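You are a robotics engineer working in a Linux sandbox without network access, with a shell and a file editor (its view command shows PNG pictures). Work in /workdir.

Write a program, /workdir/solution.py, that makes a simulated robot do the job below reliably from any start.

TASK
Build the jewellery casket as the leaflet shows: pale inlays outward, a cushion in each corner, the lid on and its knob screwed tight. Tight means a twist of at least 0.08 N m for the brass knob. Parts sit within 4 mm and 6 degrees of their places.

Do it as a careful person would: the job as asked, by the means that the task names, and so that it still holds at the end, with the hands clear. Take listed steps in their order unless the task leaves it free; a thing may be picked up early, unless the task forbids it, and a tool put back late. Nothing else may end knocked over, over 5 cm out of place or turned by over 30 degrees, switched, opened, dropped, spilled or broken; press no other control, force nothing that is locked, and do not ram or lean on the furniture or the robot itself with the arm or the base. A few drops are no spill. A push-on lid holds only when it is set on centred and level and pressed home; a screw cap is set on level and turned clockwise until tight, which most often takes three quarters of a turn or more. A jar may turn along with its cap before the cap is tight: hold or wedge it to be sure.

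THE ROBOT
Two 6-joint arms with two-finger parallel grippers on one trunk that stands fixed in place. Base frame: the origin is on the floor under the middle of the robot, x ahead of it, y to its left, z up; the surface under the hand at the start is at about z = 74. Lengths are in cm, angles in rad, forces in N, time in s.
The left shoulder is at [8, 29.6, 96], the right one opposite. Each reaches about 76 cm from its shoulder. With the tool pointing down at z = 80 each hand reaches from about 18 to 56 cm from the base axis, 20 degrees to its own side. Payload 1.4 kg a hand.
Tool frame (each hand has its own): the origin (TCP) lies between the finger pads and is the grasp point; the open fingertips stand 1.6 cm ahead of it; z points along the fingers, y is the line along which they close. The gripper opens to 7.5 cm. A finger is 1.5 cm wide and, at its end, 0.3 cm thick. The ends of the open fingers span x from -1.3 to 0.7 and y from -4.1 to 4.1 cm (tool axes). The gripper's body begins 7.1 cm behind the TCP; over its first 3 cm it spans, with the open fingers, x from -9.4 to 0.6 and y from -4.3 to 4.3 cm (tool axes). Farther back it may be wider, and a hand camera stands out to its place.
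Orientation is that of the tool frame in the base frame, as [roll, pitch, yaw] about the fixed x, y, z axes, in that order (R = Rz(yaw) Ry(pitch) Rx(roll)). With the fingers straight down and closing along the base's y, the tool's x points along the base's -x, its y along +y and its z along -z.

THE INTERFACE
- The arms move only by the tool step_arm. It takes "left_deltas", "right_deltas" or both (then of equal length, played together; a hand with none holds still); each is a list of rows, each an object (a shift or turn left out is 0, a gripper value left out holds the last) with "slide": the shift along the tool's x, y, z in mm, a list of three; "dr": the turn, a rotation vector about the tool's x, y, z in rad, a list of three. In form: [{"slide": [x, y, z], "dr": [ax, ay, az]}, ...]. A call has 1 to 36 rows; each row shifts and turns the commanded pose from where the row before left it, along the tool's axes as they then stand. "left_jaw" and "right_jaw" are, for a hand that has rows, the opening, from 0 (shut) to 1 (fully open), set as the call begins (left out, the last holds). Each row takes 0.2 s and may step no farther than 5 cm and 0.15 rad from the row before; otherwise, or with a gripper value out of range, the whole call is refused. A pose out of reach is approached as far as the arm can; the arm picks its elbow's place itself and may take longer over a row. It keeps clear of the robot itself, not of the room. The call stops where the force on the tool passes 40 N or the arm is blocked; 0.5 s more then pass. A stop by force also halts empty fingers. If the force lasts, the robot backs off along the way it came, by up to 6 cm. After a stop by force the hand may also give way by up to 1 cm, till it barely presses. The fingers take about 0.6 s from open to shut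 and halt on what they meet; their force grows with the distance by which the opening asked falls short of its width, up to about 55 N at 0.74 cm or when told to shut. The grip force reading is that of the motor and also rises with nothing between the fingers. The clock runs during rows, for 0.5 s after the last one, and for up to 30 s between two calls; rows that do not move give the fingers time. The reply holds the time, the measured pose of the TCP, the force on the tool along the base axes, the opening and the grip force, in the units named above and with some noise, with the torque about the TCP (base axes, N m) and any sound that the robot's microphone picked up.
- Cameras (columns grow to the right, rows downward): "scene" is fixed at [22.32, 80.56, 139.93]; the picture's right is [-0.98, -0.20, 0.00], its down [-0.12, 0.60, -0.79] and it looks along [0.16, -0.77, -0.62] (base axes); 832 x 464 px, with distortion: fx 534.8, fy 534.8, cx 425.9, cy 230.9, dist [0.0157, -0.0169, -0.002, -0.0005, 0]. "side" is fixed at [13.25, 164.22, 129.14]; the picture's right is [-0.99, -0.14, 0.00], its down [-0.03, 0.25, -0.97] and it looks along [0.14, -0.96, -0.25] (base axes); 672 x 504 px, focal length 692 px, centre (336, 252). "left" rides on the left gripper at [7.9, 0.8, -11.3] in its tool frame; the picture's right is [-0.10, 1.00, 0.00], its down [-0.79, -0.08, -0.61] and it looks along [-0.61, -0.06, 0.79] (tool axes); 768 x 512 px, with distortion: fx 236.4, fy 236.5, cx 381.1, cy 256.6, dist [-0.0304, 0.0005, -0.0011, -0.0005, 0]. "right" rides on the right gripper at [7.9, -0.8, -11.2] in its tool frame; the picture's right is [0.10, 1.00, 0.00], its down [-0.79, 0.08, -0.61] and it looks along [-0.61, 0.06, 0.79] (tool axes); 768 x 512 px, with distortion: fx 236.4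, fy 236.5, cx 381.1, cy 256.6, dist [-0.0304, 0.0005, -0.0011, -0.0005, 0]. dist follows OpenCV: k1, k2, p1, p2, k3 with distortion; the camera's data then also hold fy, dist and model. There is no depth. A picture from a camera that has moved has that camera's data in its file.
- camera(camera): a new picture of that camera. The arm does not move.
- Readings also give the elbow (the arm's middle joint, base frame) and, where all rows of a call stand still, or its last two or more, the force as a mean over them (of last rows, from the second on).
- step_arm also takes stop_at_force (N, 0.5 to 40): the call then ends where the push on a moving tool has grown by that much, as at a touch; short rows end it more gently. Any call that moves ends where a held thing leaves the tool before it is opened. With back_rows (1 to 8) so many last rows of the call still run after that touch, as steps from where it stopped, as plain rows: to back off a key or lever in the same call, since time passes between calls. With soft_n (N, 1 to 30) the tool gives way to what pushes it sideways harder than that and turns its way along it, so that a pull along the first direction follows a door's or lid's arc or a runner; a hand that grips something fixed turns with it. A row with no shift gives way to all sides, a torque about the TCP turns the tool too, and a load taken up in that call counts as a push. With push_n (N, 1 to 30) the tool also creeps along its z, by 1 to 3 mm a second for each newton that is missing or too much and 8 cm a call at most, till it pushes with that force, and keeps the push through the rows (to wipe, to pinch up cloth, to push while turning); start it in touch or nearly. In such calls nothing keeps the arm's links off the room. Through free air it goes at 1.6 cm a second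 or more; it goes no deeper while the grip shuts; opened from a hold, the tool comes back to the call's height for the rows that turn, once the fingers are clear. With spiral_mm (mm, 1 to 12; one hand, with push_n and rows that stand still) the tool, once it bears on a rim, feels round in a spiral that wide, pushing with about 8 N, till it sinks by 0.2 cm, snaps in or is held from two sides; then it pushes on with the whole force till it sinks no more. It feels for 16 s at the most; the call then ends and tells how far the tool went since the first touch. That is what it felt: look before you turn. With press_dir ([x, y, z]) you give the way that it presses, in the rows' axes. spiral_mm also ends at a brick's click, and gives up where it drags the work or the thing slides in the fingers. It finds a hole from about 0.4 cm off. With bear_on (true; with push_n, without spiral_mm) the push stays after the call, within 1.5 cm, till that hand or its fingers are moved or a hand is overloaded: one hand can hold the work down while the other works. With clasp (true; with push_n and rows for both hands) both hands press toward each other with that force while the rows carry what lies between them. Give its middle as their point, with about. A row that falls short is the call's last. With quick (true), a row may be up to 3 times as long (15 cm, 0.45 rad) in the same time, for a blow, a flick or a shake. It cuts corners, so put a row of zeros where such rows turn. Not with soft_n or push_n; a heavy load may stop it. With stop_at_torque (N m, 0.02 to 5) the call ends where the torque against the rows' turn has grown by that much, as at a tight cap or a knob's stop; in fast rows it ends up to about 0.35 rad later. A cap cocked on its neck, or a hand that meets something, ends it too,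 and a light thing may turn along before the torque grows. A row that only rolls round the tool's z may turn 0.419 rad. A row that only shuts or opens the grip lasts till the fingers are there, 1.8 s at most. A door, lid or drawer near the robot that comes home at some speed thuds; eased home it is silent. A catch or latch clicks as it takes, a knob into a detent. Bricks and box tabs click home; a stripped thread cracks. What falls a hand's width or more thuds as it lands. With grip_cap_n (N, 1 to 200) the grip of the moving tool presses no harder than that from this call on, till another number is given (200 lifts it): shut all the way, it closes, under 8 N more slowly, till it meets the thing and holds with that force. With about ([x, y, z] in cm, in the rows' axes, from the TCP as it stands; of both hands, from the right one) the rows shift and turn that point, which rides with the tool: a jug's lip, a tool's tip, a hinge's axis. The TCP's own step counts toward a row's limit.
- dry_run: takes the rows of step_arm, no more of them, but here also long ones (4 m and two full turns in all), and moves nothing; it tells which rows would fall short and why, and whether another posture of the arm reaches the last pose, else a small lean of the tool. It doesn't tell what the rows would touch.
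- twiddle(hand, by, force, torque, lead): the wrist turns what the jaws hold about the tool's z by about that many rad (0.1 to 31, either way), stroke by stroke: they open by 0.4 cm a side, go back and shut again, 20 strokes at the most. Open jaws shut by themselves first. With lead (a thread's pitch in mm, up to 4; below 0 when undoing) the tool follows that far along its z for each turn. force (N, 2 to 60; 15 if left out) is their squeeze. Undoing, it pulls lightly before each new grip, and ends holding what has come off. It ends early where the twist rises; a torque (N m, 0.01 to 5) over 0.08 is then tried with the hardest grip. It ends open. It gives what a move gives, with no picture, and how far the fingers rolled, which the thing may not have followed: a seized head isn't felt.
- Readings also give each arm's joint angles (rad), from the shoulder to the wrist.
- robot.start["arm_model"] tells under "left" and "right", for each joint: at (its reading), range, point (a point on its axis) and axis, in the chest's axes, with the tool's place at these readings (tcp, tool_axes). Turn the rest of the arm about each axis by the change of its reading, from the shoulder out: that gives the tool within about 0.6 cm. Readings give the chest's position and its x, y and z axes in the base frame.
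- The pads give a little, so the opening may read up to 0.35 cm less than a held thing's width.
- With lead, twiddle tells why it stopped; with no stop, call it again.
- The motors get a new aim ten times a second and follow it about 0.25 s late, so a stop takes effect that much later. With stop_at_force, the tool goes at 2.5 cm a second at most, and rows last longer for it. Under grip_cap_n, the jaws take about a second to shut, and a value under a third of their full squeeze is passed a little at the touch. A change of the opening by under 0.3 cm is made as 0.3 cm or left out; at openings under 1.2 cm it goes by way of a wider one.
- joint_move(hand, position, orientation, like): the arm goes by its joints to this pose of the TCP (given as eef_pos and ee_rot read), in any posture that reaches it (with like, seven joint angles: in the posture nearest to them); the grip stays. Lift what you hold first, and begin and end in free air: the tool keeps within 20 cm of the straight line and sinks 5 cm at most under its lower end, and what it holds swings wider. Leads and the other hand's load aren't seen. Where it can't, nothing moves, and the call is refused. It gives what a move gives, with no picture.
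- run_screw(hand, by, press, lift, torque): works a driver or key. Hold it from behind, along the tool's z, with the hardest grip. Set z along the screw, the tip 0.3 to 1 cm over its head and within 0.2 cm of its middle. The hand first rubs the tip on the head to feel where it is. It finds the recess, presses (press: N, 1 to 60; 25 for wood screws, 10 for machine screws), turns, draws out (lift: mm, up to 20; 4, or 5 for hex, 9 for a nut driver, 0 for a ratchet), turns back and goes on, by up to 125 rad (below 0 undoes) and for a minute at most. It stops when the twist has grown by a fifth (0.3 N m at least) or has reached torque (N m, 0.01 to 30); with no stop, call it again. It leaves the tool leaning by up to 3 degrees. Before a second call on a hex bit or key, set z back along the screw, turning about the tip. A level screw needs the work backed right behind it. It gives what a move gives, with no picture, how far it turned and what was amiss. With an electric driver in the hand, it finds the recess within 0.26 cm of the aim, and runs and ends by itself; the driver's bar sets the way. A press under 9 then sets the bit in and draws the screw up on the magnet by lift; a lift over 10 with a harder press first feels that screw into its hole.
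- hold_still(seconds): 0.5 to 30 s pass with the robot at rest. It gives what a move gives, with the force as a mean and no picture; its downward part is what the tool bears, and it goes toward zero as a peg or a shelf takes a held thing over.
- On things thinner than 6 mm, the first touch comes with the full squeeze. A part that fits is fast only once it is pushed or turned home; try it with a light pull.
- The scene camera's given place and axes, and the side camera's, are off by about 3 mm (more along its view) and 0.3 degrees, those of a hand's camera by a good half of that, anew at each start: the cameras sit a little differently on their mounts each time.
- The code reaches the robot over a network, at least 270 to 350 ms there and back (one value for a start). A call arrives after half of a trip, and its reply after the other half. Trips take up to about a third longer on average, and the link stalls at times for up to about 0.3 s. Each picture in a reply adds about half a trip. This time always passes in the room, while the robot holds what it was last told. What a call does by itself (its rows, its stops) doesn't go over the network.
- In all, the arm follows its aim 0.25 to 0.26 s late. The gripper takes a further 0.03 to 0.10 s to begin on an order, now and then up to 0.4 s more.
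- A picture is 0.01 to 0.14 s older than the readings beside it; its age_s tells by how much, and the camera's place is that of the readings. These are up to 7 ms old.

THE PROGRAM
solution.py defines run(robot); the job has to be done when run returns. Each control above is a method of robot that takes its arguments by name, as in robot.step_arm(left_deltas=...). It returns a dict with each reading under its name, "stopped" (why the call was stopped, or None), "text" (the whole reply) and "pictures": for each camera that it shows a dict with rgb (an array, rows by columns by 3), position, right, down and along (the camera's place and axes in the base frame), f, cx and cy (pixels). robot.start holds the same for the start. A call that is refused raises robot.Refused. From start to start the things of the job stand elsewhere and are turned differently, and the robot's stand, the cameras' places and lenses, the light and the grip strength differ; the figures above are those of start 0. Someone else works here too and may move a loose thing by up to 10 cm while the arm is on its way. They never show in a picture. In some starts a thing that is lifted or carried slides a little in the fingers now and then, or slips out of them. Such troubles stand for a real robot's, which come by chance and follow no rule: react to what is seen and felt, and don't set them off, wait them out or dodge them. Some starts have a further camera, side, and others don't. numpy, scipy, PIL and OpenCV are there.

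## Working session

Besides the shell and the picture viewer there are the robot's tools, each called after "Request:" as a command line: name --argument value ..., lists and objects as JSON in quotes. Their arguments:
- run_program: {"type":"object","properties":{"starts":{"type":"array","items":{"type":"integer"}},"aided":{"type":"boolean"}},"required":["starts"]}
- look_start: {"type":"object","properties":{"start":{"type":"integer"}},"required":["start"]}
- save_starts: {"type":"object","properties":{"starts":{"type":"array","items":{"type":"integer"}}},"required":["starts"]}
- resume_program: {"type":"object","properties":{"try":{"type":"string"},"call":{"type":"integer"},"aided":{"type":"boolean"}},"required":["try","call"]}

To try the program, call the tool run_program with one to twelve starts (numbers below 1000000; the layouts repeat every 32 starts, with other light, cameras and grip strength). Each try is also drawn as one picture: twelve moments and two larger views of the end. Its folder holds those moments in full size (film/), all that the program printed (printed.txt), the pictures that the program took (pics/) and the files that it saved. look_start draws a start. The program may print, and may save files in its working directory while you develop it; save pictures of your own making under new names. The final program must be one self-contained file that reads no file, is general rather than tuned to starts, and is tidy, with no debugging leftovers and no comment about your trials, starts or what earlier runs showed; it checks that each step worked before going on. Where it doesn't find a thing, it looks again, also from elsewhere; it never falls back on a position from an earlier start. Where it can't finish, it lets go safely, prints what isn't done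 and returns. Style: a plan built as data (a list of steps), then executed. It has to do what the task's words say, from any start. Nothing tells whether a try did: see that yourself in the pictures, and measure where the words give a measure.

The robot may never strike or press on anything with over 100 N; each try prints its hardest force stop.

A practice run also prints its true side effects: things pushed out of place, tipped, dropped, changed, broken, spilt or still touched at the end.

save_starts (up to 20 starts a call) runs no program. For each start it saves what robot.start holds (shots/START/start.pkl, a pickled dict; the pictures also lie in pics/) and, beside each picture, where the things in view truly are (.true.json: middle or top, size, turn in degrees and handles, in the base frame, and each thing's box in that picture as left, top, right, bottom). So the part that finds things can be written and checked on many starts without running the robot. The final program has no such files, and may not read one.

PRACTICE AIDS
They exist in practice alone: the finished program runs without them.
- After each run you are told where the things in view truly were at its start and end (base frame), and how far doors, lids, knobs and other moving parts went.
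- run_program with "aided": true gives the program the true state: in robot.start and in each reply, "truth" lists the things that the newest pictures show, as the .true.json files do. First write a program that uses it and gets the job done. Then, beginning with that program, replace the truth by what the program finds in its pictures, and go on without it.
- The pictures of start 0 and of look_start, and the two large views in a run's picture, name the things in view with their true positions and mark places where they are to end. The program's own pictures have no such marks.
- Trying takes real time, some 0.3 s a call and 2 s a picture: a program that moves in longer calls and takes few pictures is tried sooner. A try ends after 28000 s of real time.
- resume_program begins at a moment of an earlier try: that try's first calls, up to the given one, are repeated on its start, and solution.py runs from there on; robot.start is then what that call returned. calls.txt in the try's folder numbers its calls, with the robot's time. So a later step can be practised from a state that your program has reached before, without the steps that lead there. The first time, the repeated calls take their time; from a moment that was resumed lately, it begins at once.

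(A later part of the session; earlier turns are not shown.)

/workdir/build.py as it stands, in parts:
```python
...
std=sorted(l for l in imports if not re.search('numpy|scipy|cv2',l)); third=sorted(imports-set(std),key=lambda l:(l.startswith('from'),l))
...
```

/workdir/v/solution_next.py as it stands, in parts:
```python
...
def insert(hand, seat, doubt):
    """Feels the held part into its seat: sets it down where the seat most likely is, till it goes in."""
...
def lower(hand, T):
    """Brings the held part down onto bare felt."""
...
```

View /workdir/v/a.png

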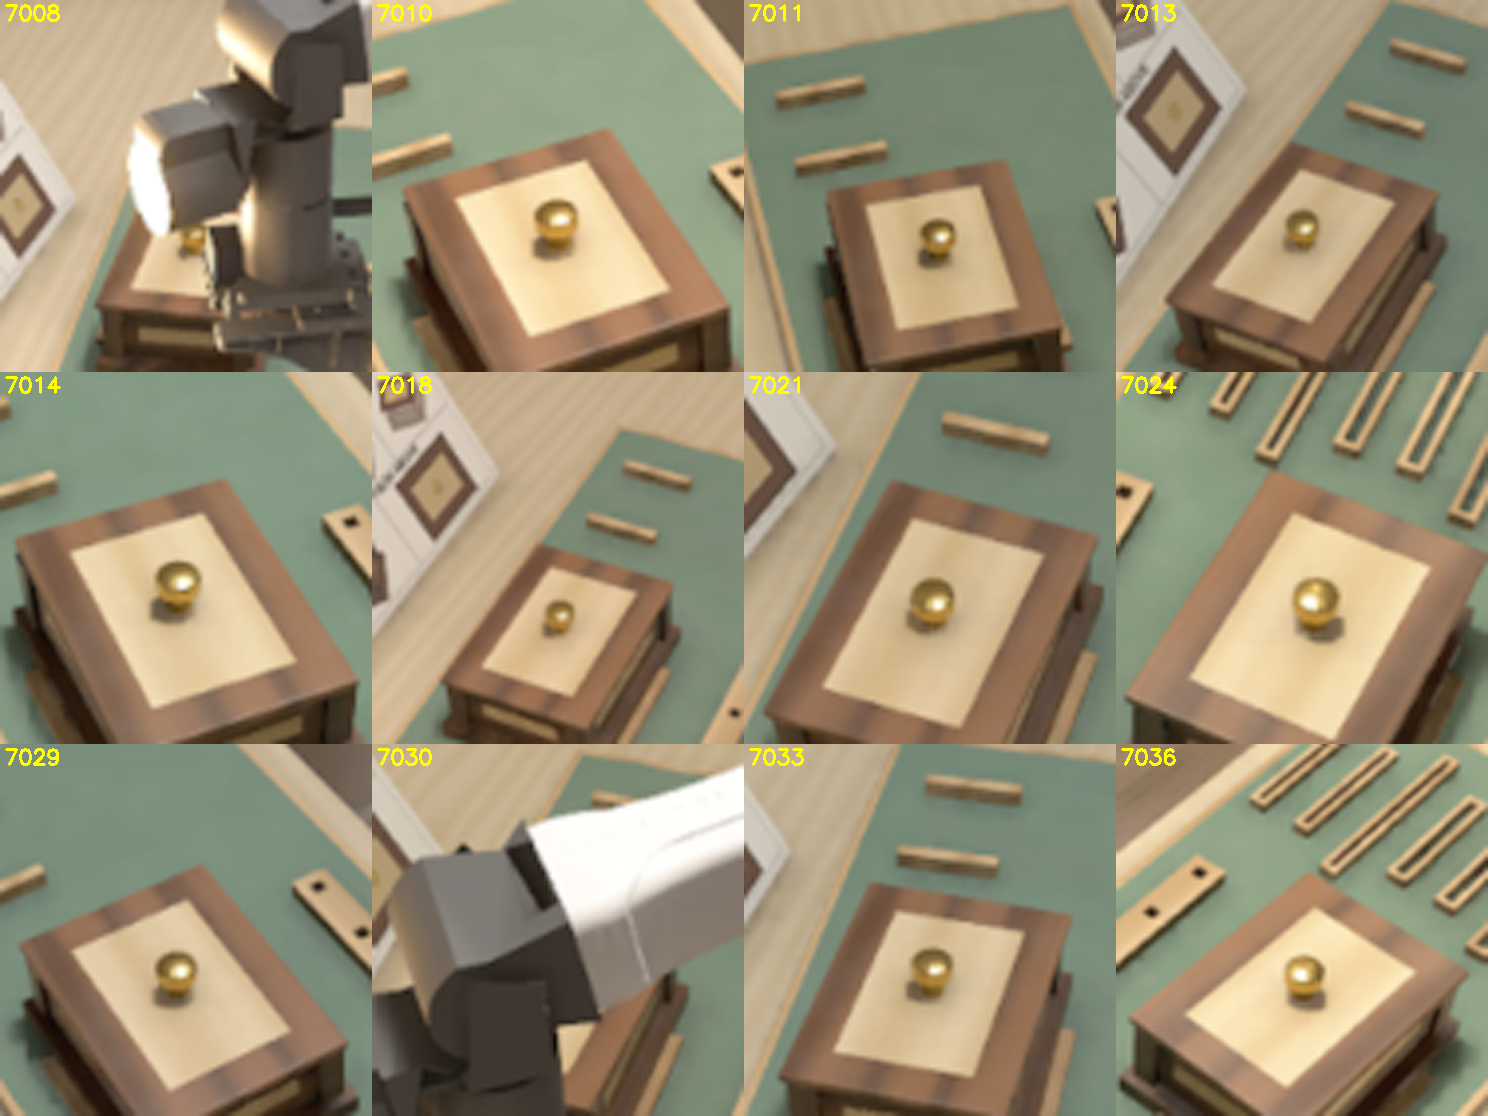

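```bash
cd /workdir && python - <<'E'
import sys,numpy as np; sys.path.insert(0,'dev'); from tol050 import R,seat
np.set_printoptions(precision=1,suppress=True,linewidth=200)
rows=[]
for st,r in R.items():
    P=np.array(r['p']+r['L']+r['s'])[:,:2]; c=P.mean(0); Q=P-c
    ref=np.array([np.sign(q)*seat[k] for k in 'pLs' for q in np.array(r[k])[:,:2]-c])
    a=np.arctan2((ref[:,0]*Q[:,1]-ref[:,1]*Q[:,0]).sum(),(ref*Q).sum()); Rm=np.array([[np.cos(a),-np.sin(a)],[np.sin(a),np.cos(a)]])
    q=(np.array(r['c'])[:,:2]-c)@Rm; o=np.lexsort((-np.sign(q[:,1]),-np.sign(q[:,0]))); q=q[o]; rows.append((q-np.sign(q)*seat['c']).ravel()*10); print(st,rows[-1])
print('far-left far-right near-left near-right'); print(np.mean(rows,0),np.std(rows,0))
for st in R:
    L=[l.split() for l in open(f'runs/050_start{st}/calls.txt')]; L=[(int(l[0]),float(l[1]),l[-1]) for l in L if l[0].isdigit()]
    s=''.join({'camera':'c','step_arm':'s','dry_run':'d'}.get(l[2],'?') for l in L); print(st,s[-130:])
E
```

```text
7008 [ 0.3 -0.7 -1.  -1.2 -2.3  1.9  1.5 -1.6]
7010 [-0.5 -1.7  0.9 -2.4 -1.9  2.2 -1.6 -0.4]
7011 [-1.7  1.9 -1.5 -1.6 -0.2  2.3 -3.1 -1.3]
7013 [ 0.9  1.8 -2.1 -0.8  1.4  0.3 -1.6 -0.3]
7014 [-3.6  1.9 -0.7  2.5 -2.1  1.5 -2.2 -1. ]
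7018 [-3.1  1.8 -1.9  0.3 -0.6  0.2 -3.4 -0.3]
7021 [-1.4  2.1 -0.9 -1.4 -1.8 -1.2 -0.4 -1.7]
7024 [ 2.1  0.2 -1.3 -0.4  0.5  2.3 -0.8 -2.2]
7029 [-1.8  1.8 -2.7 -1.7 -0.3 -0.3 -1.2 -1.8]
7030 [-1.2  1.8  0.4  0.3 -1.7  2.5  0.9 -1. ]
7033 [-2.2  1.3  2.2 -0.2 -2.7 -0.3 -2.3  1.2]
7036 [-2.9  1.8  1.4  1.3 -0.4 -0.3  0.9 -1.8]
far-left far-right near-left near-right
[-1.3  1.2 -0.6 -0.4 -1.   0.9 -1.1 -1. ] [1.6 1.2 1.4 1.3 1.2 1.3 1.5 0.9]
7008 ds?csdsssdscsdsssdscsdsssdscsdsssdscsdsssds?csdsssdscsdsssdscsdsssdscsdsssdscsdsssds?csdsssdscsdsssdscsdsssdscsdsssscsssss?cssccds
7010 s?csdsssdscsdsssdscsdsssdscsdsssdscsdsssds?csdsssdscsdsssdscsdsssdscsdsssdscsdsssds?csdsssdscsdsssdscsdsssdscsdsssscsssss?csdsccds
7011 sssdscsdsssdscsdsssds?csdsssdscsdsssdscsdsssdscsdsssdscsdsssds?csdsssdscsdsssdscsdsssdscsdsssscsssss?csscc?dscdscssssssssssssdsdsc
7013 ssdscsdsssds?csdsssdscsdsssdscsdsssdscsdsssdscsdsssds?csdsssdscsdsssdscsdsssdscsdsssscsssss?csscc?dscdscsssssssssssssssssssssdsdsc
7014 s?csdsssdscsdsssdscsdsssdscsdsssdscsdsssds?csdsssdscsdsssdscsdsssdscsdsssdscsdsssds?cssdsssdscsdsssdscsdsssdscsdsssscsssss?cssccds
7018 dsssdscsdsssdscsdsssdscsdssss?cssssscsscc?sscscsscsssccsccsccsscsscssdscc?dscdscssssssssssssds?dsc?dscdscssssssssssssssssssssdsdsc
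7021 sssds?csdsssdscsdsssdscsdsssdscsdsssdscsdsssds?csdsssdscsdsssdscsdsssdscsdsssscsssss?cssccds?dscdscssssssssssssssssssssssssssdsdsc
7024 ssdscsdsssdscsdsssds?csdsssdscsdsssdscsdsssdscsdsssdscsdsssds?csdsssdscsdsssdscsdsssdscsdsssscsssss?csscc?dscdscsssssssssssssdsdsc
7029 ssdscsdsssdscsdsssds?csdsssdscsdsssdscsdsssdscsdsssdscsdsssds?csdsssdscsdsssdscsdsssdscsdsssscsssss?csscc?dscdscsssssssssssssdsdsc
7030 ds?csdsssdscsdsssdscsdsssdscsdsssdscsdsssds?csdsssdscsdsssdscsdsssdscsdsssdscsdsssds?csdsssdscsdsssdscsdsssdscsdsssscsssss?cssccds
7033 dsssdscsdsssds?csdsssdscsdsssdscsdsssdscsdsssdscsdsssds?csdsssdscsdsssdscsdsssdscsdsssscsssss?csscc?dscdscsssssssssssssssssssdsdsc
7036 dscsdsssdscsdsssds?csdsssdscsdsssdscsdsssdscsdsssdscsdsssds?csdsssdscsdsssdscsdsssdscsdsssscsssss?csscc?dscdscsssssssssssssssdsdsc
```

View /workdir/runs/050_start7030/film.png

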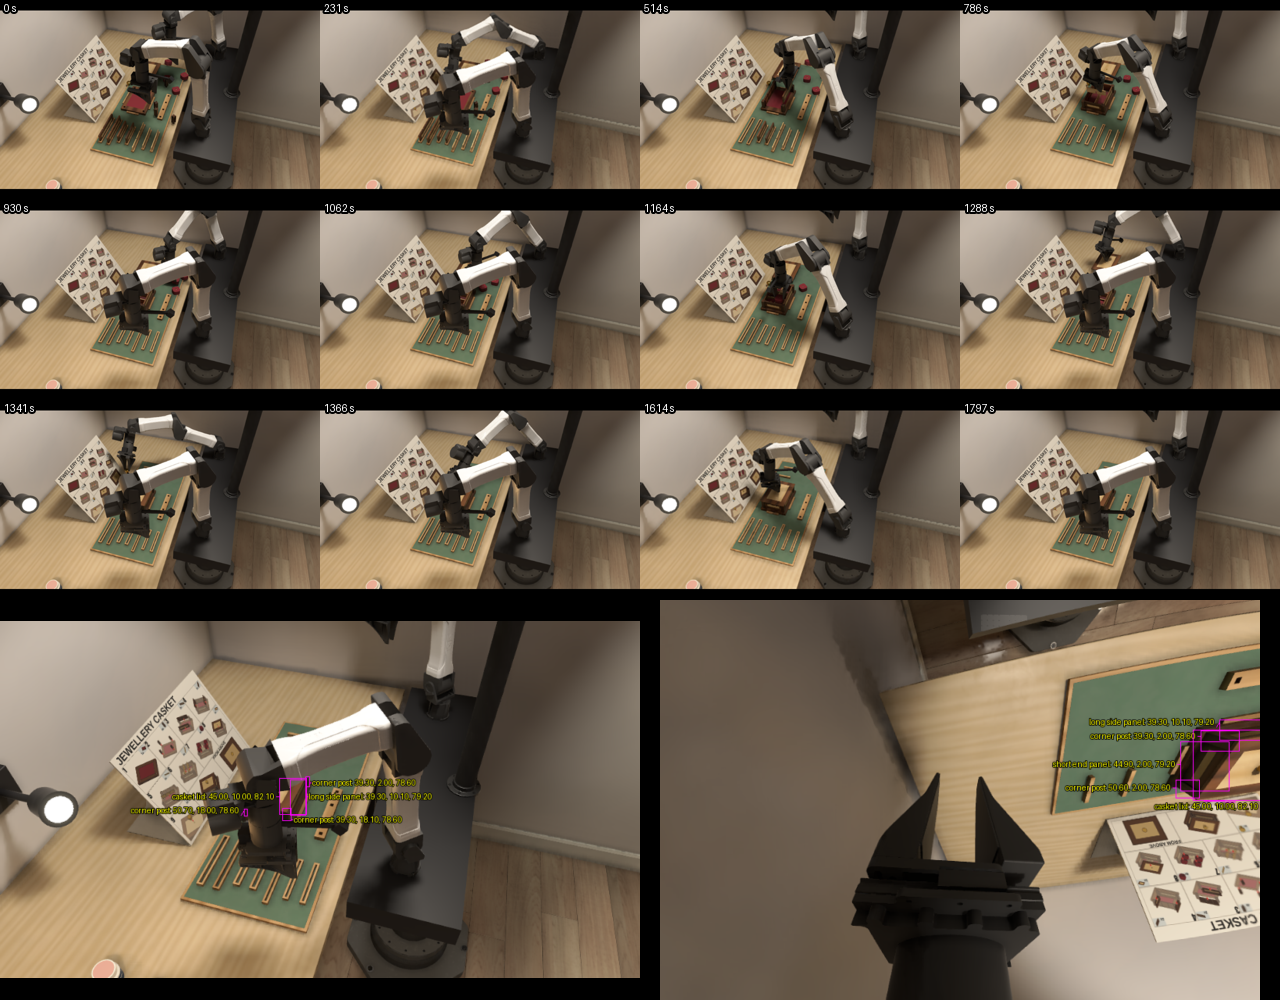

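```bash
cd /workdir && cat > dev/line.py <<'E'
"""line.py run : the calls of a built run as a string (L, R, S = pictures; digits = moves between them)."""
import sys,glob,re
def line(run):
    d=f'/workdir/runs/{run}'; L=[l.split() for l in open(d+'/calls.txt')]; L=[(int(l[0]),l[-1]) for l in L if l[0].isdigit()]
    files=iter(sorted((f for f in glob.glob(d+'/pics/*.png') if not f.split('/')[-1].startswith('000')),key=lambda f:int(f.split('/')[-1].split('_')[0])))
    out=[]; n=0
    for c,k in L:
        if k=='camera': out.append((c,(str(n) if n else '')+next(files).split('_')[-1][0].upper())); n=0
        elif k=='step_arm': n+=1
    return out
if __name__=='__main__':
    for run in sys.argv[1:]:
        print(run); last=-1; s=''
        for c,t in line(run):
            if c//100!=last: last=c//100; s+=f' [{c}]'
            s+=t.lower() if t[-1]!='S' else t
        print(s)
E
python dev/line.py 050_start7008 050_start7018 050_start7033 050_start7030
```

```text
050_start7008
 [1]S2S1r1r1r1r2l1l1l1l2l1l2l3lS1lS1lS2l5l2l3lS1l1l3l1l1l3lS [102]1lS1lS2l1l3lS1l1l3l1l1l3lS1lS1lS5l1l3lS1l1l3l1l2l3lS1lS1lS4l [200]4l6l8l6l5l2lS5l5l4l7l5l4l2lS9l10l [300]4l6l7l5l2lS9l9l3lS1lS4l11l4l8l10l [405]6l2lS4l5l11l4l6l5l2lS8l11l5l5l8l [507]9l2lS3l5l3lS6lS2l2S1r1r1r1r2l1l1l1l2l1l1l3lS1lS [601]6lS3r1r2r3rS2rS6rS2r1r1r3rS1rS1rS7r1r3rS1r1r3l1l1l2l [700]1l2l3lS1lS1lS2l4l4l5l3lS1l1l4l1l2l3lS1lS1lS4l4l3lS1l1l4l [800]1l1l3lS1lS1lS2l4l3lS1l1l3l1l1l3lS1lS1lS8l4l3lS1l1l3l1l1l3lS [900]1lS1lS3l4l3lS1l1l3l1l1l3lS1lS1lS6l4l3lS1l1l3l1l1l3lS1lS1lS [1002]2l4l3lS1l1l4r1r1r3rS1rS6rS2r1r3r3rS1rS6rS3l1l1l [1103]3lS1lS1lS7l1l5r1r2r3rS1rS6rS3l1l1l3lS1lS1lS8l1l [1203]3l1l2l3lS1lS1lS6l1l4r1r1r3rS1rS1rS8r1r3l1l1l8l [1300]1l1l1l3r1r3r3rS1rS1rS4r2r3rS3l1l2l3lS1lS1lS2l4l1l1l5l [1402]5l5l5l5l5l5l5l5l5l5l5l5l [1501]5l5l5l5l5l5l2lS
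050_start7018
 [1]S2S1r1r1r1r2l1l1l1l3r1r1r3rS1rS1rS9r4r7r6r [101]11r8r2rS6r10r5r2r3rS2r1r1r3rS2rS1rS8r2r3rS2r1r [204]4l1l1l3lS1lS1lS3l2l3lS1l1l4r1r4r3rS1rS1rS12r9r2r3r [300]S1r1r3r1r2r3rS1rS6rS2r1r2S1r1r1r1r2l1l1l1l3r1r2r3rS1rS [407]6rS2r1r1r3rS1rS6rS2l1l26S1l1l1l2l1l2l3l [500]S1lS1lS5l7l4l3lS1l1l3l1l1l3lS1lS1lS10l8l4l3lS1l1l [602]3l1l1l3lS1lS1lS6l4l3lS1l1l3l1l1l3lS1lS1lS6l13l5l3lS1l [701]1l3l1l1l3lS1lS1lS6l4l4l3lS1l1l3l1l1l3lS1lS1lS2l5l3lS1l1l [805]3l1l1l3lS1lS1lS3l3l3l3lS1l1l3l1l6l3lS1lS1lS6l1l4r [901]1r1r3rS1rS1rS8r1r3r1r2r3rS1rS6rS3l1l1l3lS1lS1lS9l [1000]1l4r1r2r3rS1rS1rS8r1r2r1r3l1l1l1l8l3r1r4r3rS [1100]1rS1rS7r1r3rS3l1l1l3lS1lS1lS4l4l1l1l5l5l5l5l [1202]5l5l5l5l5l5l5l5l6l5l5l5l [1301]5l5l5l5l2lS2l1l2l3lS1lS1lS2l2l3lS1l1l14S1l1l [1416]22S
050_start7033
 [1]S2S1r1r1r1r2l1l1l1l2l1l2l3lS1lS1lS4l2l3lS1l1l4r1r2r3rS1rS [100]1rS4r2r3rS3l1l1l3lS1lS1lS3l2l3lS1l1l4r1r2r4S1r1r1r1r2l1l [200]1l1l3r1r1r3rS1rS6rS2r2S1r1r1r1r2l1l1l1l3r1r1r3rS2rS6r [300]S3r3r1r2r3rS1rS6rS2r1r1r3rS1rS1rS7r8r3r2r3rS1r1r [400]3r1r2r3rS1rS6rS2r1r1r3rS1rS9rS2l1l21S1l1l1l [504]2l1l2l3lS1lS1lS9l2l3lS1l1l2l1l1l2l1l1l3lS2lS1lS2l4l3lS1l1l [604]3l1l1l3lS1lS1lS6l6l4l3lS1l1l3l1l1l3lS1lS1lS2l4l3lS1l1l3l [700]1l2l3lS1lS1lS2l4l3lS1l1l3l1l1l3lS1lS1lS6l4l3lS1l1l3l1l2l [800]3lS1lS1lS3l5l3lS1l1l3l1l1l3lS1lS1lS12l4l3lS1l1l3l1l3l [902]3lS1lS1lS8l1l4r1r2r3rS1rS1rS21r1r4l1l2l3lS [1001]1lS1lS11l1l4r1r3r3rS1rS1rS21r1r3l1l1l1l3r [1102]1r3r3rS1rS1rS12r1r3rS3l1l1l3lS1lS1lS3l4l1l1l5l5l [1203]5l5l5l5l5l5l5l5l5l5l5l5l [1302]5l5l5l5l5l2lS1l1l21S
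050_start7030
 [1]S2S1r1r1r1r2l1l1l1l2l1l2l3lS1lS1lS4l7l2l3lS1l1l4r1r [101]3r3rS1rS1rS5r9r8r7r2r3rS1r1r4l1l1l3lS1lS1lS3l2l [200]3lS1l1l3l1l2l3lS1lS1lS2l2l3lS1l1l2l1l1l2l1l1l3lS2lS1lS7l4l3lS [300]1l1l3l1l1l3lS1lS1lS5l4l3lS1l1l4l1l1l3lS1lS1lS2l4l3lS1l1l3l1l [400]1l3lS1lS1lS3l4l3lS1l1l3l1l2l3lS1lS1lS4l6l5l3lS1l1l3l1l2l [504]3lS1lS1lS2l4l3lS1l1l3l1l2l3lS1lS1lS4l4l3lS1l1l4r1r2r3rS [602]1rS6rS3l1l2l3lS1lS1lS8l1l5r1r2r3rS1rS6rS3l1l [703]4l3lS1lS1lS8l1l3l1l1l3lS1lS1lS8l1l3l1l1l3lS1lS1lS [800]6l1l2l1l1l1l3r1r4r3rS1rS1rS4r2r3rS2r1r2r3rS2rS1rS2r1rS3r1rS [902]5r1rS5r4r2l1l5l5l5l5l5l5l5l5l5l [1006]5l5l5l5l5l5l5l5l5l5l2lS
```

```bash
cd /workdir && python dev/sheet.py 050_start7008 left 39.4 2 78 6 6 152:200 230 245 300 400 500 512:545
```

```text
22
```

View /workdir/v/a.png

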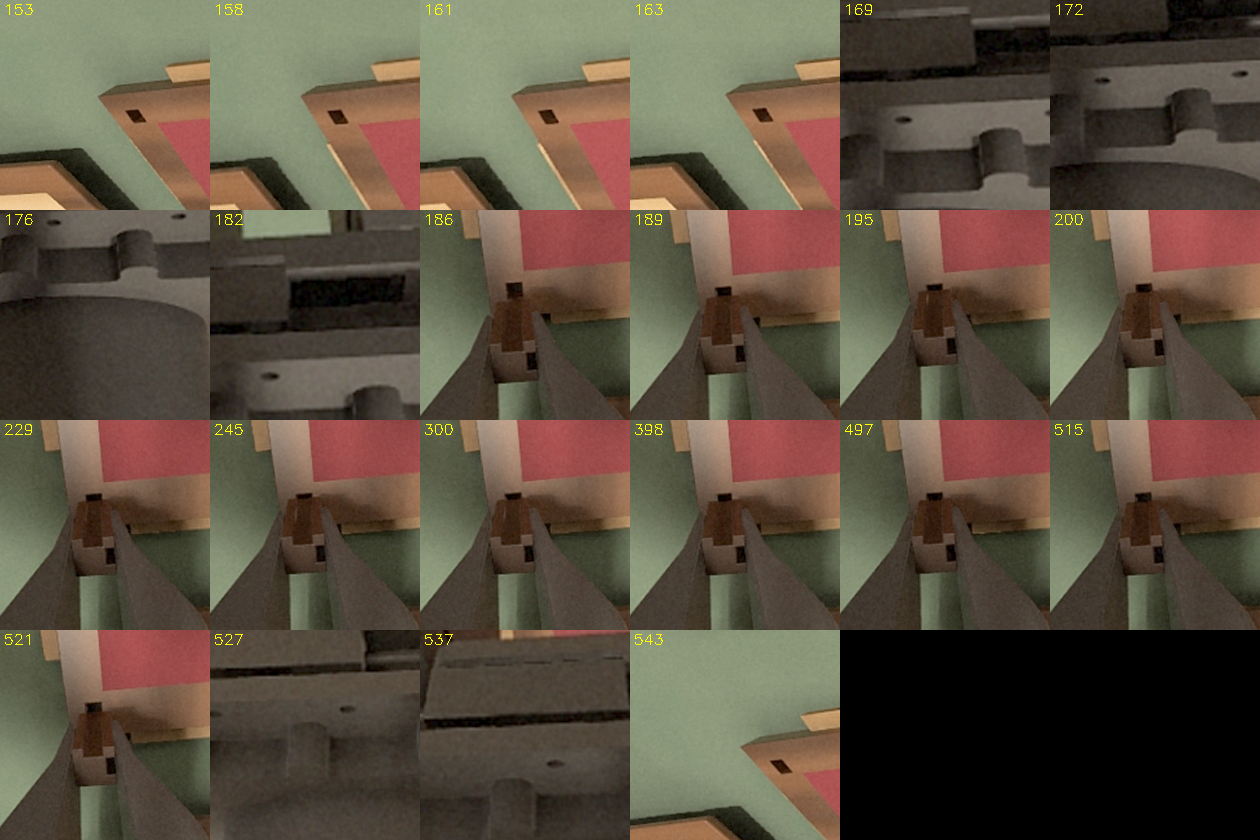

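```bash
cd /workdir && python dev/sheet.py 050_start7008 left 39.4 2 77.5 2.6 6 172 176 182 186 189 195 200 205 212 221 229 235 300 306 340 350 360 372 398 497 507 515 521 527
```

```text
24
```

View /workdir/v/a.png

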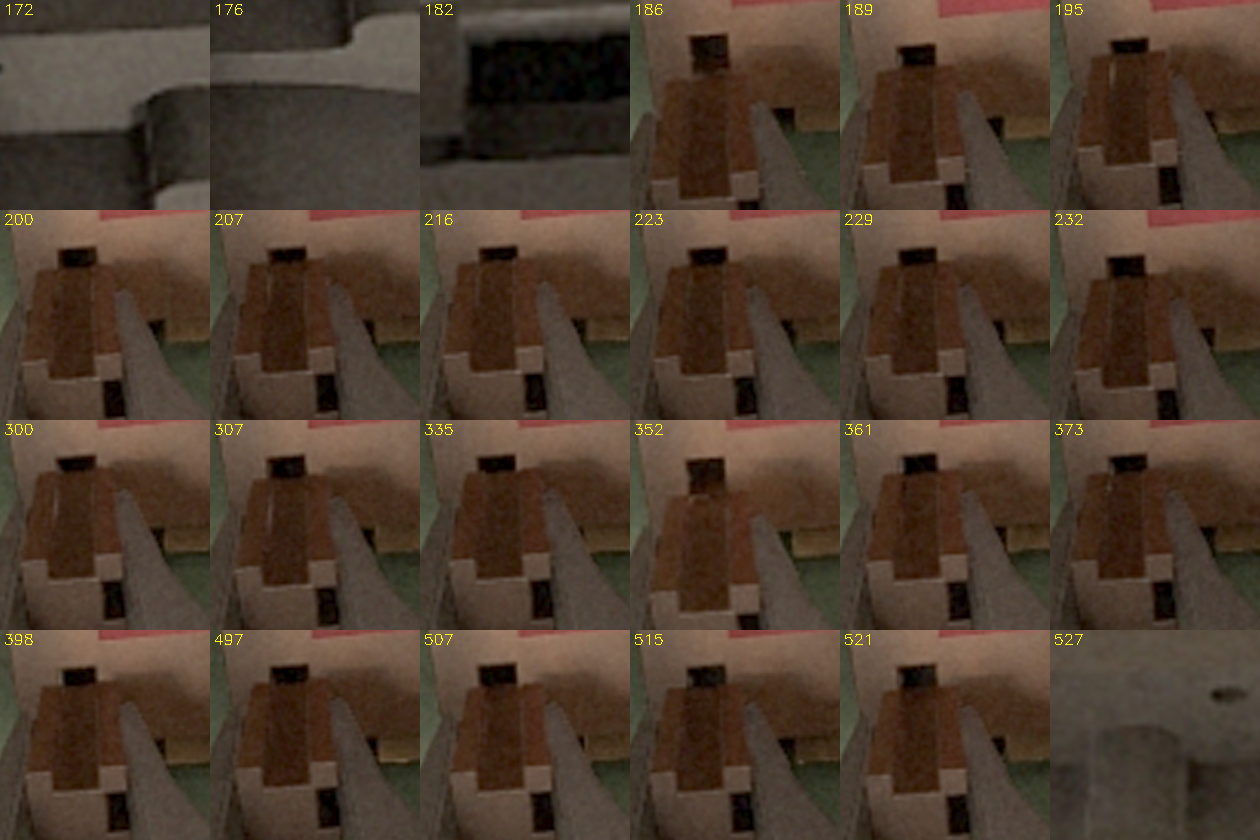

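```bash
cd /workdir && cat dev/data.py | head -40; sed -n 1,300p src/see.py
```

```text
from dbg import *
from hand import *
import glob,os,sys,json
sys.path.insert(0,'/workdir')
from truth import things
STATE['quiet']=True
def load_pic(f):
    c=json.load(open(f[:-4]+'.json')); c['rgb']=cv2.imread(f)[...,::-1].copy(); return c
def load_run(d,calls=None):
    L=pickle.load(open(f'/workdir/runs/{d}/log.pkl','rb')); views=[]
    files=[f for f in sorted(glob.glob(f'/workdir/runs/{d}/pics/*.png'),key=lambda f:int(os.path.basename(f).split('_')[0]))]
    first=os.path.basename(files[0]).split('_')[0]; files=[f for f in files if os.path.basename(f).split('_')[0]!=first or not L['start']['pictures']]
    for c,a,k in L['notes']:
        if ('pic' in k or 'shot' in k) and (calls is None or calls(c)):
            v=View(k['pic'] if 'pic' in k else load_pic(files[k['shot']-1])); v.T=k['T']; m=k['mask'] if 'pic' in k else np.frombuffer(zlib.decompress(k['mask']),np.uint8)
            v.mask=np.unpackbits(m)[:v.h*v.w].reshape(v.h,v.w)>0; v.call=c; v.what=a; v.k=k; views.append(v)
    L['views']=views; return L
def true_base(s):
    lid=[x for x in things(s%32) if x['name']=='casket lid'][0]['centre']; return np.array([lid[0]-3.7,lid[1]+25,0])
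def bgr(v): return (255*(v.rgb/255)**.7).astype(np.uint8)[...,::-1].copy()
def bench_of(L): return find_bench(View(L['start']['pictures']['scene']))
def true_loose(s,S):
    """True things expressed in the frame in which the run saw the bench (upright ones only are exact)."""
    M=S@frame(-true_base(s)); out=[]
    for t in things(s%32):
        if t['name']=='corner post': out.append(('post',M@frame(t['centre'],rz(t['yaw']*DEG)),t))
        if 'cushion' in t['name']: out.append(('cushion',M@frame(t['centre'],rz(t['yaw']*DEG)),t))
    return out
RUNS=[d for d in sorted(os.listdir('/workdir/runs')) if d[:3] in('009','010')]
def crop(v,P,cm=9,W=220,gamma=.8):
    C=apply(inv(v.T),P); c=v.project(P); s=W/(cm*v.f[0]/max(C[2],1))
    im=cv2.warpAffine(v.rgb.astype(np.float32),np.array([[s,0,W/2-s*c[0]],[0,s,W/2-s*c[1]]]),(W,W),flags=cv2.INTER_CUBIC)
    return (255*(im.clip(0,255)/255)**gamma).astype(np.uint8)[...,::-1].copy()
def load_ck(f):
    import kit, job
    class U(pickle.Unpickler):
        def persistent_load(s,n): return None if n in('robot','view') else getattr(kit,n)
    J=U(open(f,'rb')).load()
    for b in J['world'].bodies: b.__dict__.setdefault('stops',[])
    return J
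from functools import cached_property
import cv2
from kit import *

# ---------------------------------------------------------------- fitting the model to pictures

# Slices through a finger in the tool frame: z, least x, greatest x, inner y, outer y.
FINGER = np.array([(1.6, -0.5, 0.7, 0.0, 0.3), (0.0, -2.0, 0.8, 0.07, 0.87), (-2.0, -4.0, 0.85, 0.16, 1.66),
                   (-4.3, -8.5, 1.0, 0.26, 2.76), (-6.9, -9.2, 0.7, 0.3, 2.8)])
# The outline that a hand's camera sees of a wide open finger: up the pad's far edge, round the tip and down its back.
FINGER_OUTLINE = np.array([(-4, 3.95, -2), (-0.5, 3.73, 1.56), (0.6, 3.8, 1.56), (0.6, 4.06, 1.56), (0.6, 4.33, -0.15),
                           (0.6, 4.68, -1.6)])


class View:
    """A picture, with the camera's pose as told and as fitted (T)."""

    def __init__(self, picture):
        self.rgb = np.asarray(picture['rgb'], np.uint8)
        self.h, self.w = self.rgb.shape[:2]
        self.f = np.array([picture['f'], picture.get('fy', picture['f'])])
        self.c = np.array([picture['cx'], picture['cy']])
        self.dist = np.array(picture.get('dist', np.zeros(5)), float)
        U, _, V = np.linalg.svd(np.stack([picture['right'], picture['down'], picture['along']], 1))
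        self.told = self.T = frame(picture['position'], U @ V)
        self.mask, self.sure = np.zeros((self.h, self.w), bool), True

    def pixels(self, C):
        """Pixels of points given in the camera's frame."""
        xy = np.clip(C[..., :2] / np.maximum(C[..., 2:], 1e-3), -2.6, 2.6)
        x, y = xy[..., 0], xy[..., 1]
        k1, k2, p1, p2, k3 = self.dist
        r = x * x + y * y
        g = 1 + r * (k1 + r * (k2 + r * k3))
        return np.stack([x * g + 2 * p1 * x * y + p2 * (r + 2 * x * x),
                         y * g + p1 * (r + 2 * y * y) + 2 * p2 * x * y], -1) * self.f + self.c

    def project(self, P):
        return self.pixels(apply(inv(self.T), P))

    def rays(self, uv):
        C = np.ones((len(uv), 3))
        C[:, :2] = (uv - self.c) / self.f
        for _ in range(4):
            C[:, :2] += (uv - self.pixels(C)) / self.f
        return C @ self.T[:3, :3].T

    def shows(self, P, margin=3):
        """Which points lie inside the picture and off the masked part."""
        C = apply(inv(self.T), P)
        uv = self.pixels(C)
        spread = np.linalg.norm(C[:, :2] / np.maximum(C[:, 2:], 1e-3) * self.f / (self.w, self.h), axis=1)
        ok = ((C[:, 2] > 2) & (spread < 0.9) & (uv > margin).all(1)
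              & (uv < (self.w - 1 - margin, self.h - 1 - margin)).all(1))
        u, v = np.round(uv[ok]).astype(int).T
        ok[ok] = ~self.mask[v, u]
        return ok

    @cached_property
    def colours(self):
        return self.rgb.astype(np.float32)

    @cached_property
    def yellowness(self):
        """A grey picture in which brass is light, whatever it mirrors."""
        ratio = cv2.medianBlur((self.colours[..., 1] + 10) / (self.colours[..., 2] + 10), 3)
        return np.dstack([50 * ratio.clip(0.5, 2.2) - 12] * 3)

    def sample(self, uv, image=None):
        uv, image = uv.astype(np.float32), self.colours if image is None else image
        return cv2.remap(image, uv[..., 0], uv[..., 1], cv2.INTER_LINEAR, borderMode=cv2.BORDER_REPLICATE)

    def mask_out(self, solids, margin):
        """Masks convex solids, each given by its corners."""
        mask = self.mask.astype(np.uint8)
        for P in solids:
            cv2.fillConvexPoly(mask, cv2.convexHull(np.round(self.project(P)).astype(np.int32)), 1)
        self.mask = cv2.dilate(mask, np.ones((margin, margin))) > 0


def gripper_solids(gap):
    """The corners of the convex pieces of the fingers and the gripper's body, in the tool frame."""
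    solids = [grid((-9, 1.0), (-5, 5), (-7.5, -5.7)), grid((-8, 0.8), (-3.6, 3.6), (-13, -7))]
    for side in (-1, 1):
        rings = [grid(s[1:3], side * (gap / 2 + s[3:]), s[:1]) for s in FINGER]
        solids += [np.vstack(pair) for pair in zip(rings, rings[1:])]
    return solids


def tone(colour):
    """Log brightness and red-green balance: what edges are told by."""
    level = np.log(colour + 12)
    return np.stack([level.mean(-1), 2.5 * (level[..., 1] - level[..., 0])], -1)


def outline(view, skins):
    """Evenly spread points and directions along the outline that convex skins have in a view."""
    points, directions = [], []
    hulls = [P[cv2.convexHull(view.project(P).astype(np.float32), returnPoints=False)[:, 0]] for P in skins]
    for P in hulls:
        D = np.roll(P, -1, 0) - P
        ends = np.r_[0, np.cumsum(np.linalg.norm(D, axis=1))]
        at = np.interp(np.arange(0.1, ends[-1], 0.3 / len(skins)), ends, np.arange(len(ends)))
        i = at.astype(int)
        rim = P[i] + (at - i)[:, None] * D[i]
        others = [view.project(other).astype(np.float32) for other in hulls if other is not P]
        free = [all(cv2.pointPolygonTest(other, uv, False) < 0 for other in others) for uv in view.project(rim).tolist()]
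        points.append(rim[free])
        directions.append(unit(D[i])[free])
    return np.vstack(points), np.vstack(directions)


def visible_edges(view, bodies, wanted, room=2.0):
    """Edge points of the wanted bodies that show a clean step, with their normals and that step."""
    rounded = bool(wanted[0].shape.skins)
    if rounded:
        P, D = outline(view, [apply(wanted[0].T, skin) for skin in wanted[0].shape.skins])
        bodies = [b for b in bodies if b is not wanted[0]]
    else:
        P = np.vstack([apply(b.T, b.shape.P) for b in wanted])
        D = np.vstack([b.shape.D @ b.T[:3, :3].T for b in wanted])
    eye = view.T[:3, 3]
    i = np.flatnonzero(view.shows(P))
    rays = P[i] - eye
    i = i[cast(bodies, eye, rays)[0] > 1 - (0.3 if rounded else 0.03) / np.linalg.norm(rays, axis=1)]
    uv = view.project(P[i])
    normal = unit(view.project(P[i] + 0.01 * D[i]) - uv)[:, ::-1] * (1, -1)
    if wanted[0].shape is KNOB:
        return P[i], normal, np.tile((-0.4, 0.), (len(i), 1))
    probes = uv[:, None] + np.array([-room, -0.25, 0.25, room])[:, None] * normal[:, None]
    _, mat, _, N = cast(bodies, eye, view.rays(probes.reshape(-1, 2)))
    mat, N = mat.reshape(-1, 4), N.reshape(-1, 4, 3)
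    if rounded:
        mat[:, :2], N[:, :2] = wanted[0].shape.mat[0], 0.5 * Z
    even = ((mat[:, ::2] == mat[:, 1::2]) & (np.abs(N[:, ::2] - N[:, 1::2]).sum(2) < 0.3)).all(1)
    shade = tone(COLOURS[mat[:, 1:3]] * (0.55 + 0.45 * N[:, 1:3, 2:].clip(-0.5, 1)))
    step = shade[:, 1] - shade[:, 0]
    ok = even & (np.linalg.norm(step, axis=1) > 0.2) & ((mat != UNKNOWN).all(1) | (not wanted[0].firm))
    return P[i][ok], normal[ok], step[ok]


def finger_edges(view):
    """Edge points of both open fingers, with their normals and steps, for a view posed in the tool frame."""
    sides = list(zip(FINGER_OUTLINE, FINGER_OUTLINE[1:], (12, 4, 2, 8, 7)))
    P = np.vstack([np.linspace(a, b, n + 2)[1:-1] for a, b, n in sides])
    D = np.vstack([np.tile(unit(b - a), (n, 1)) for a, b, n in sides])
    P, D = np.vstack([P, P * (1, -1, 1)]), np.vstack([D, D * (-1, 1, -1)])
    return P, unit(view.project(P + 0.01 * D) - view.project(P))[:, ::-1] * (1, -1), np.tile((0.6, 0.), (len(P), 1))


def find_edges(view, P, normal, step, reach):
    """Searches along each normal for the expected step; gives its pixel and a weight."""
    def profile(at, offsets):
        line = at[:, None] + offsets[:, None] * normal[:, None]
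        return sum(view.sample(line + a * normal[:, None, ::-1] * (-1, 1)) for a in (-1.2, 0, 1.2)) / 3

    if not len(P):
        return np.zeros((0, 2)), np.zeros(0)
    pitch, k = (0.5, 3) if reach < 9 else (1.0, 2)
    n = round(reach / pitch) + k + 1
    offsets, at = np.arange(-n, n + 1) * pitch, view.project(P)
    tones = tone(profile(at, offsets))
    rise, e = tones[:, 2 * k:] - tones[:, :-2 * k], unit(step)[:, None]
    score = (rise * e).sum(2) - 0.4 * np.abs(rise[..., 0] * e[..., 1] - rise[..., 1] * e[..., 0])
    offsets, peak = offsets[k:-k], np.zeros(score.shape, bool)
    peak[:, 1:-1] = (score[:, 1:-1] >= score[:, :-2]) & (score[:, 1:-1] > score[:, 2:])
    worth = np.minimum(score / np.linalg.norm(step, axis=1)[:, None], 1) * np.exp(-0.5 * (offsets / reach) ** 2)
    worth = np.where(peak & (score > 0.12), worth, 0)
    at, worth = at + offsets[worth.argmax(1), None] * normal, worth.max(1)
    near = np.arange(-5, 6) * 0.5
    for _ in range(2 if reach < 9 else 0):
        c = profile(at, near)
        w = np.maximum((np.diff(c, axis=1) * (c[:, 8] - c[:, 2])[:, None]).sum(2), 0) ** 2 * np.hanning(12)[1:-1]
        at = at + ((w * (near[1:] - 0.25)).sum(1) / (w.sum(1) + 1e-9))[:, None] * normal
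    return at, np.where(worth > 0.2, np.minimum(1.5 * worth, 1), 0)


def tones_across(view, body, P, normal, shifts):
    """For each shift of a body's edge points, the tones at two pixels on either side of each."""
    line = view.project(P + shifts[:, None])[:, :, None] + np.array([-2, -1, 1, 2])[:, None] * normal[:, None]
    image = view.yellowness if body.shape is KNOB else view.colours
    return tone(view.sample(line.reshape(len(shifts), -1, 2), image)).reshape(len(shifts), -1, 4, 2)


def align_brass(knob, views, bodies, root, prior):
    """Shifts the knob till its outline best parts yellow from less yellow; root weighs its way from the prior."""
    for step in (0.1, 0.03):
        shifts = grid(*[np.arange(-4, 5) * step] * 3)
        total = -0.3 * ((apply(inv(prior), knob.T[:3, 3] + shifts) @ root[:, :3].T) ** 2).sum(1)
        for view in views:
            P, normal, _ = visible_edges(view, bodies, [knob])
            if len(P):
                level = tones_across(view, knob, P, normal, shifts)[..., 0]
                total += (level @ (0.5, 0.5, -0.5, -0.5)).clip(-0.3, 0.45).sum(1)
        knob.T = shifted(knob.T, shifts[total.argmax()])


def align(thing, views, bodies, wanted, sigma, reaches):
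    """Moves thing (a view, or the one wanted body) till the wanted edges lie on those in the views.

    sigma is how far it may move along and about its own axes: six numbers, a root of their covariance,
    or a function that gives either for a pose. Gives the share of edge points that match, and how many do.
    """
    prior = thing.T
    sigma = sigma(prior) if callable(sigma) else sigma
    root = np.linalg.inv(np.diag(sigma) if np.ndim(sigma) == 1 else sigma)
    if wanted[0].shape is KNOB:
        return align_brass(thing, views, bodies, root, prior)
    return align_edges(thing, views, lambda view: visible_edges(view, bodies, wanted), root, reaches, prior)


def align_edges(thing, views, edges, root, reaches, prior):
    """Does the work of align, given a function that tells the edges that a view should show."""
    def misses(T):
        out = []
        for view, (P, normal, at) in zip(views, found):
            to_camera = inv(T) if thing is view else inv(view.T) @ T @ inv(start)
            out.append(((view.pixels(apply(to_camera, P)) - at) * normal).sum(1))
        return np.concatenate(out)

    for reach in reaches:
        start, found, weight = thing.T, [], []
        for view in views:
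            P, normal, step = edges(view)
            at, w = find_edges(view, P, normal, step, reach)
            found.append((P, normal, at))
            weight.append(w)
        weight = np.concatenate([[], *weight])
        if weight.sum() < 4:
            return 0., 0
        for scale in (reach / 2, reach / 3, reach / 5, max(reach / 8, 0.4)):
            r = misses(thing.T)
            J = np.stack([(misses(moved(thing.T, 1e-4 * d)) - r) / 1e-4 for d in np.eye(6)], 1)
            w = weight / (1 + (r / scale) ** 2) ** 2 / max(scale, 0.7) ** 2
            off = twist(np.eye(4), inv(prior) @ thing.T)
            thing.T = moved(thing.T, -np.linalg.solve(J.T @ (J * w[:, None]) + root.T @ root,
                                                      J.T @ (w * r) + root.T @ root @ off))
    matched = (np.abs(misses(thing.T)) < 1) & (weight > 0)
    return matched.mean(), matched.sum()


def agreement(body, views, bodies, shifts=np.zeros((1, 3))):
    """For each shift, how many more of a body's edge points the views bear out than not; and how many they show."""
    total, count = np.zeros(len(shifts)), 0
    for view in views:
        P, normal, step = visible_edges(view, bodies, [body], 1.5)
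        if len(P):
            tones = tones_across(view, body, P, normal, shifts)
            rise = ((tones[:, :, 2:] - tones[:, :, :2]) * unit(step)[:, None]).sum(3).max(2)
            total += (np.clip(rise / (0.6 * np.linalg.norm(step, axis=1).clip(0, 0.6)), -0.3, 1) - 0.45).sum(1)
            count += len(P)
    return total, count


def merit(body, views, bodies):
    """About 0.3 for a body that is where the views show it, and below zero for one that is not."""
    score, count = agreement(body, views, bodies)
    return score[0] / (count + 20)


def best_fit(body, views, bodies, starts, shifts, sigma, tries=3):
    """Fits a body from the most promising of some poses, each tried with all the shifts; gives its merit."""
    tried, fits = [], []
    for body.T in starts:
        scores, _ = agreement(body, views, bodies, shifts)
        tried.append((scores.max(), shifted(body.T, shifts[scores.argmax()])))
    for _, body.T in sorted(tried, key=lambda fit: -fit[0])[:tries]:
        align(body, views, bodies, [body], sigma, (5, 3, 2))
        fits.append((agreement(body, views, bodies)[0], body.T))
    body.T = max(fits, key=lambda fit: fit[0])[1]
    return merit(body, views, bodies)


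def felt_and_velvet(view):
    """How green and how red each pixel is, each from 0 to 1."""
    r, g, b = np.moveaxis(np.log(cv2.GaussianBlur(view.colours, (0, 0), 1.2) + 6), -1, 0)
    return np.dstack([np.minimum(g - r + 0.03, g - b - 0.05) / 0.08, (r - 2 * g + b - 0.5) / 0.2]).clip(0, 1)


def aim_roughly(view, bodies, span=0.14):
    """Turns the camera till felt and velvet lie where the picture has them."""
    uv = grid(np.arange(4, view.w, 9), np.arange(4, view.h, 9))
    rays = view.rays(uv[~view.mask[uv[:, 1], uv[:, 0]]].astype(float))
    length, mat, _, _ = cast(bodies, view.T[:3, 3], rays)
    known = (mat != UNKNOWN) & (length < 90)
    if known.sum() < 50:
        return
    P = (view.T[:3, 3] + length[:, None] * rays)[known]
    want = np.stack([np.where(mat[known] == FELT, 1, -1), np.where(mat[known] == VELVET, 2, -1)], 1)
    maps = np.dstack([cv2.GaussianBlur(felt_and_velvet(view), (0, 0), 3), np.ones((view.h, view.w))])
    maps[view.mask] = 0
    maps = np.pad(maps[1:-1, 1:-1], ((1, 1), (1, 1), (0, 0))).astype(np.float32)

    def score(T):
        m = view.sample(view.pixels(apply(inv(T), P))[None], maps)[0]
        return ((2 * m[:, :2] - m[:, 2:]) * want).sum() / max(m[:, 2].sum(), 0.7 * len(P))

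    for step, n in ((span / 3, 3), (span / 7, 1), (span / 14, 1)):
        turns = grid(*[np.arange(-n, n + 1) * step] * 3)
        view.T = max((moved(view.T, np.r_[0, 0, 0, turn]) for turn in turns), key=score)
```

```bash
cd /workdir && python dev/sheet.py 050_start7008 scene 36 -4 79 16 4 145 177 183 187 190 233 353 522 528 538 541 560
```

```text
12
```

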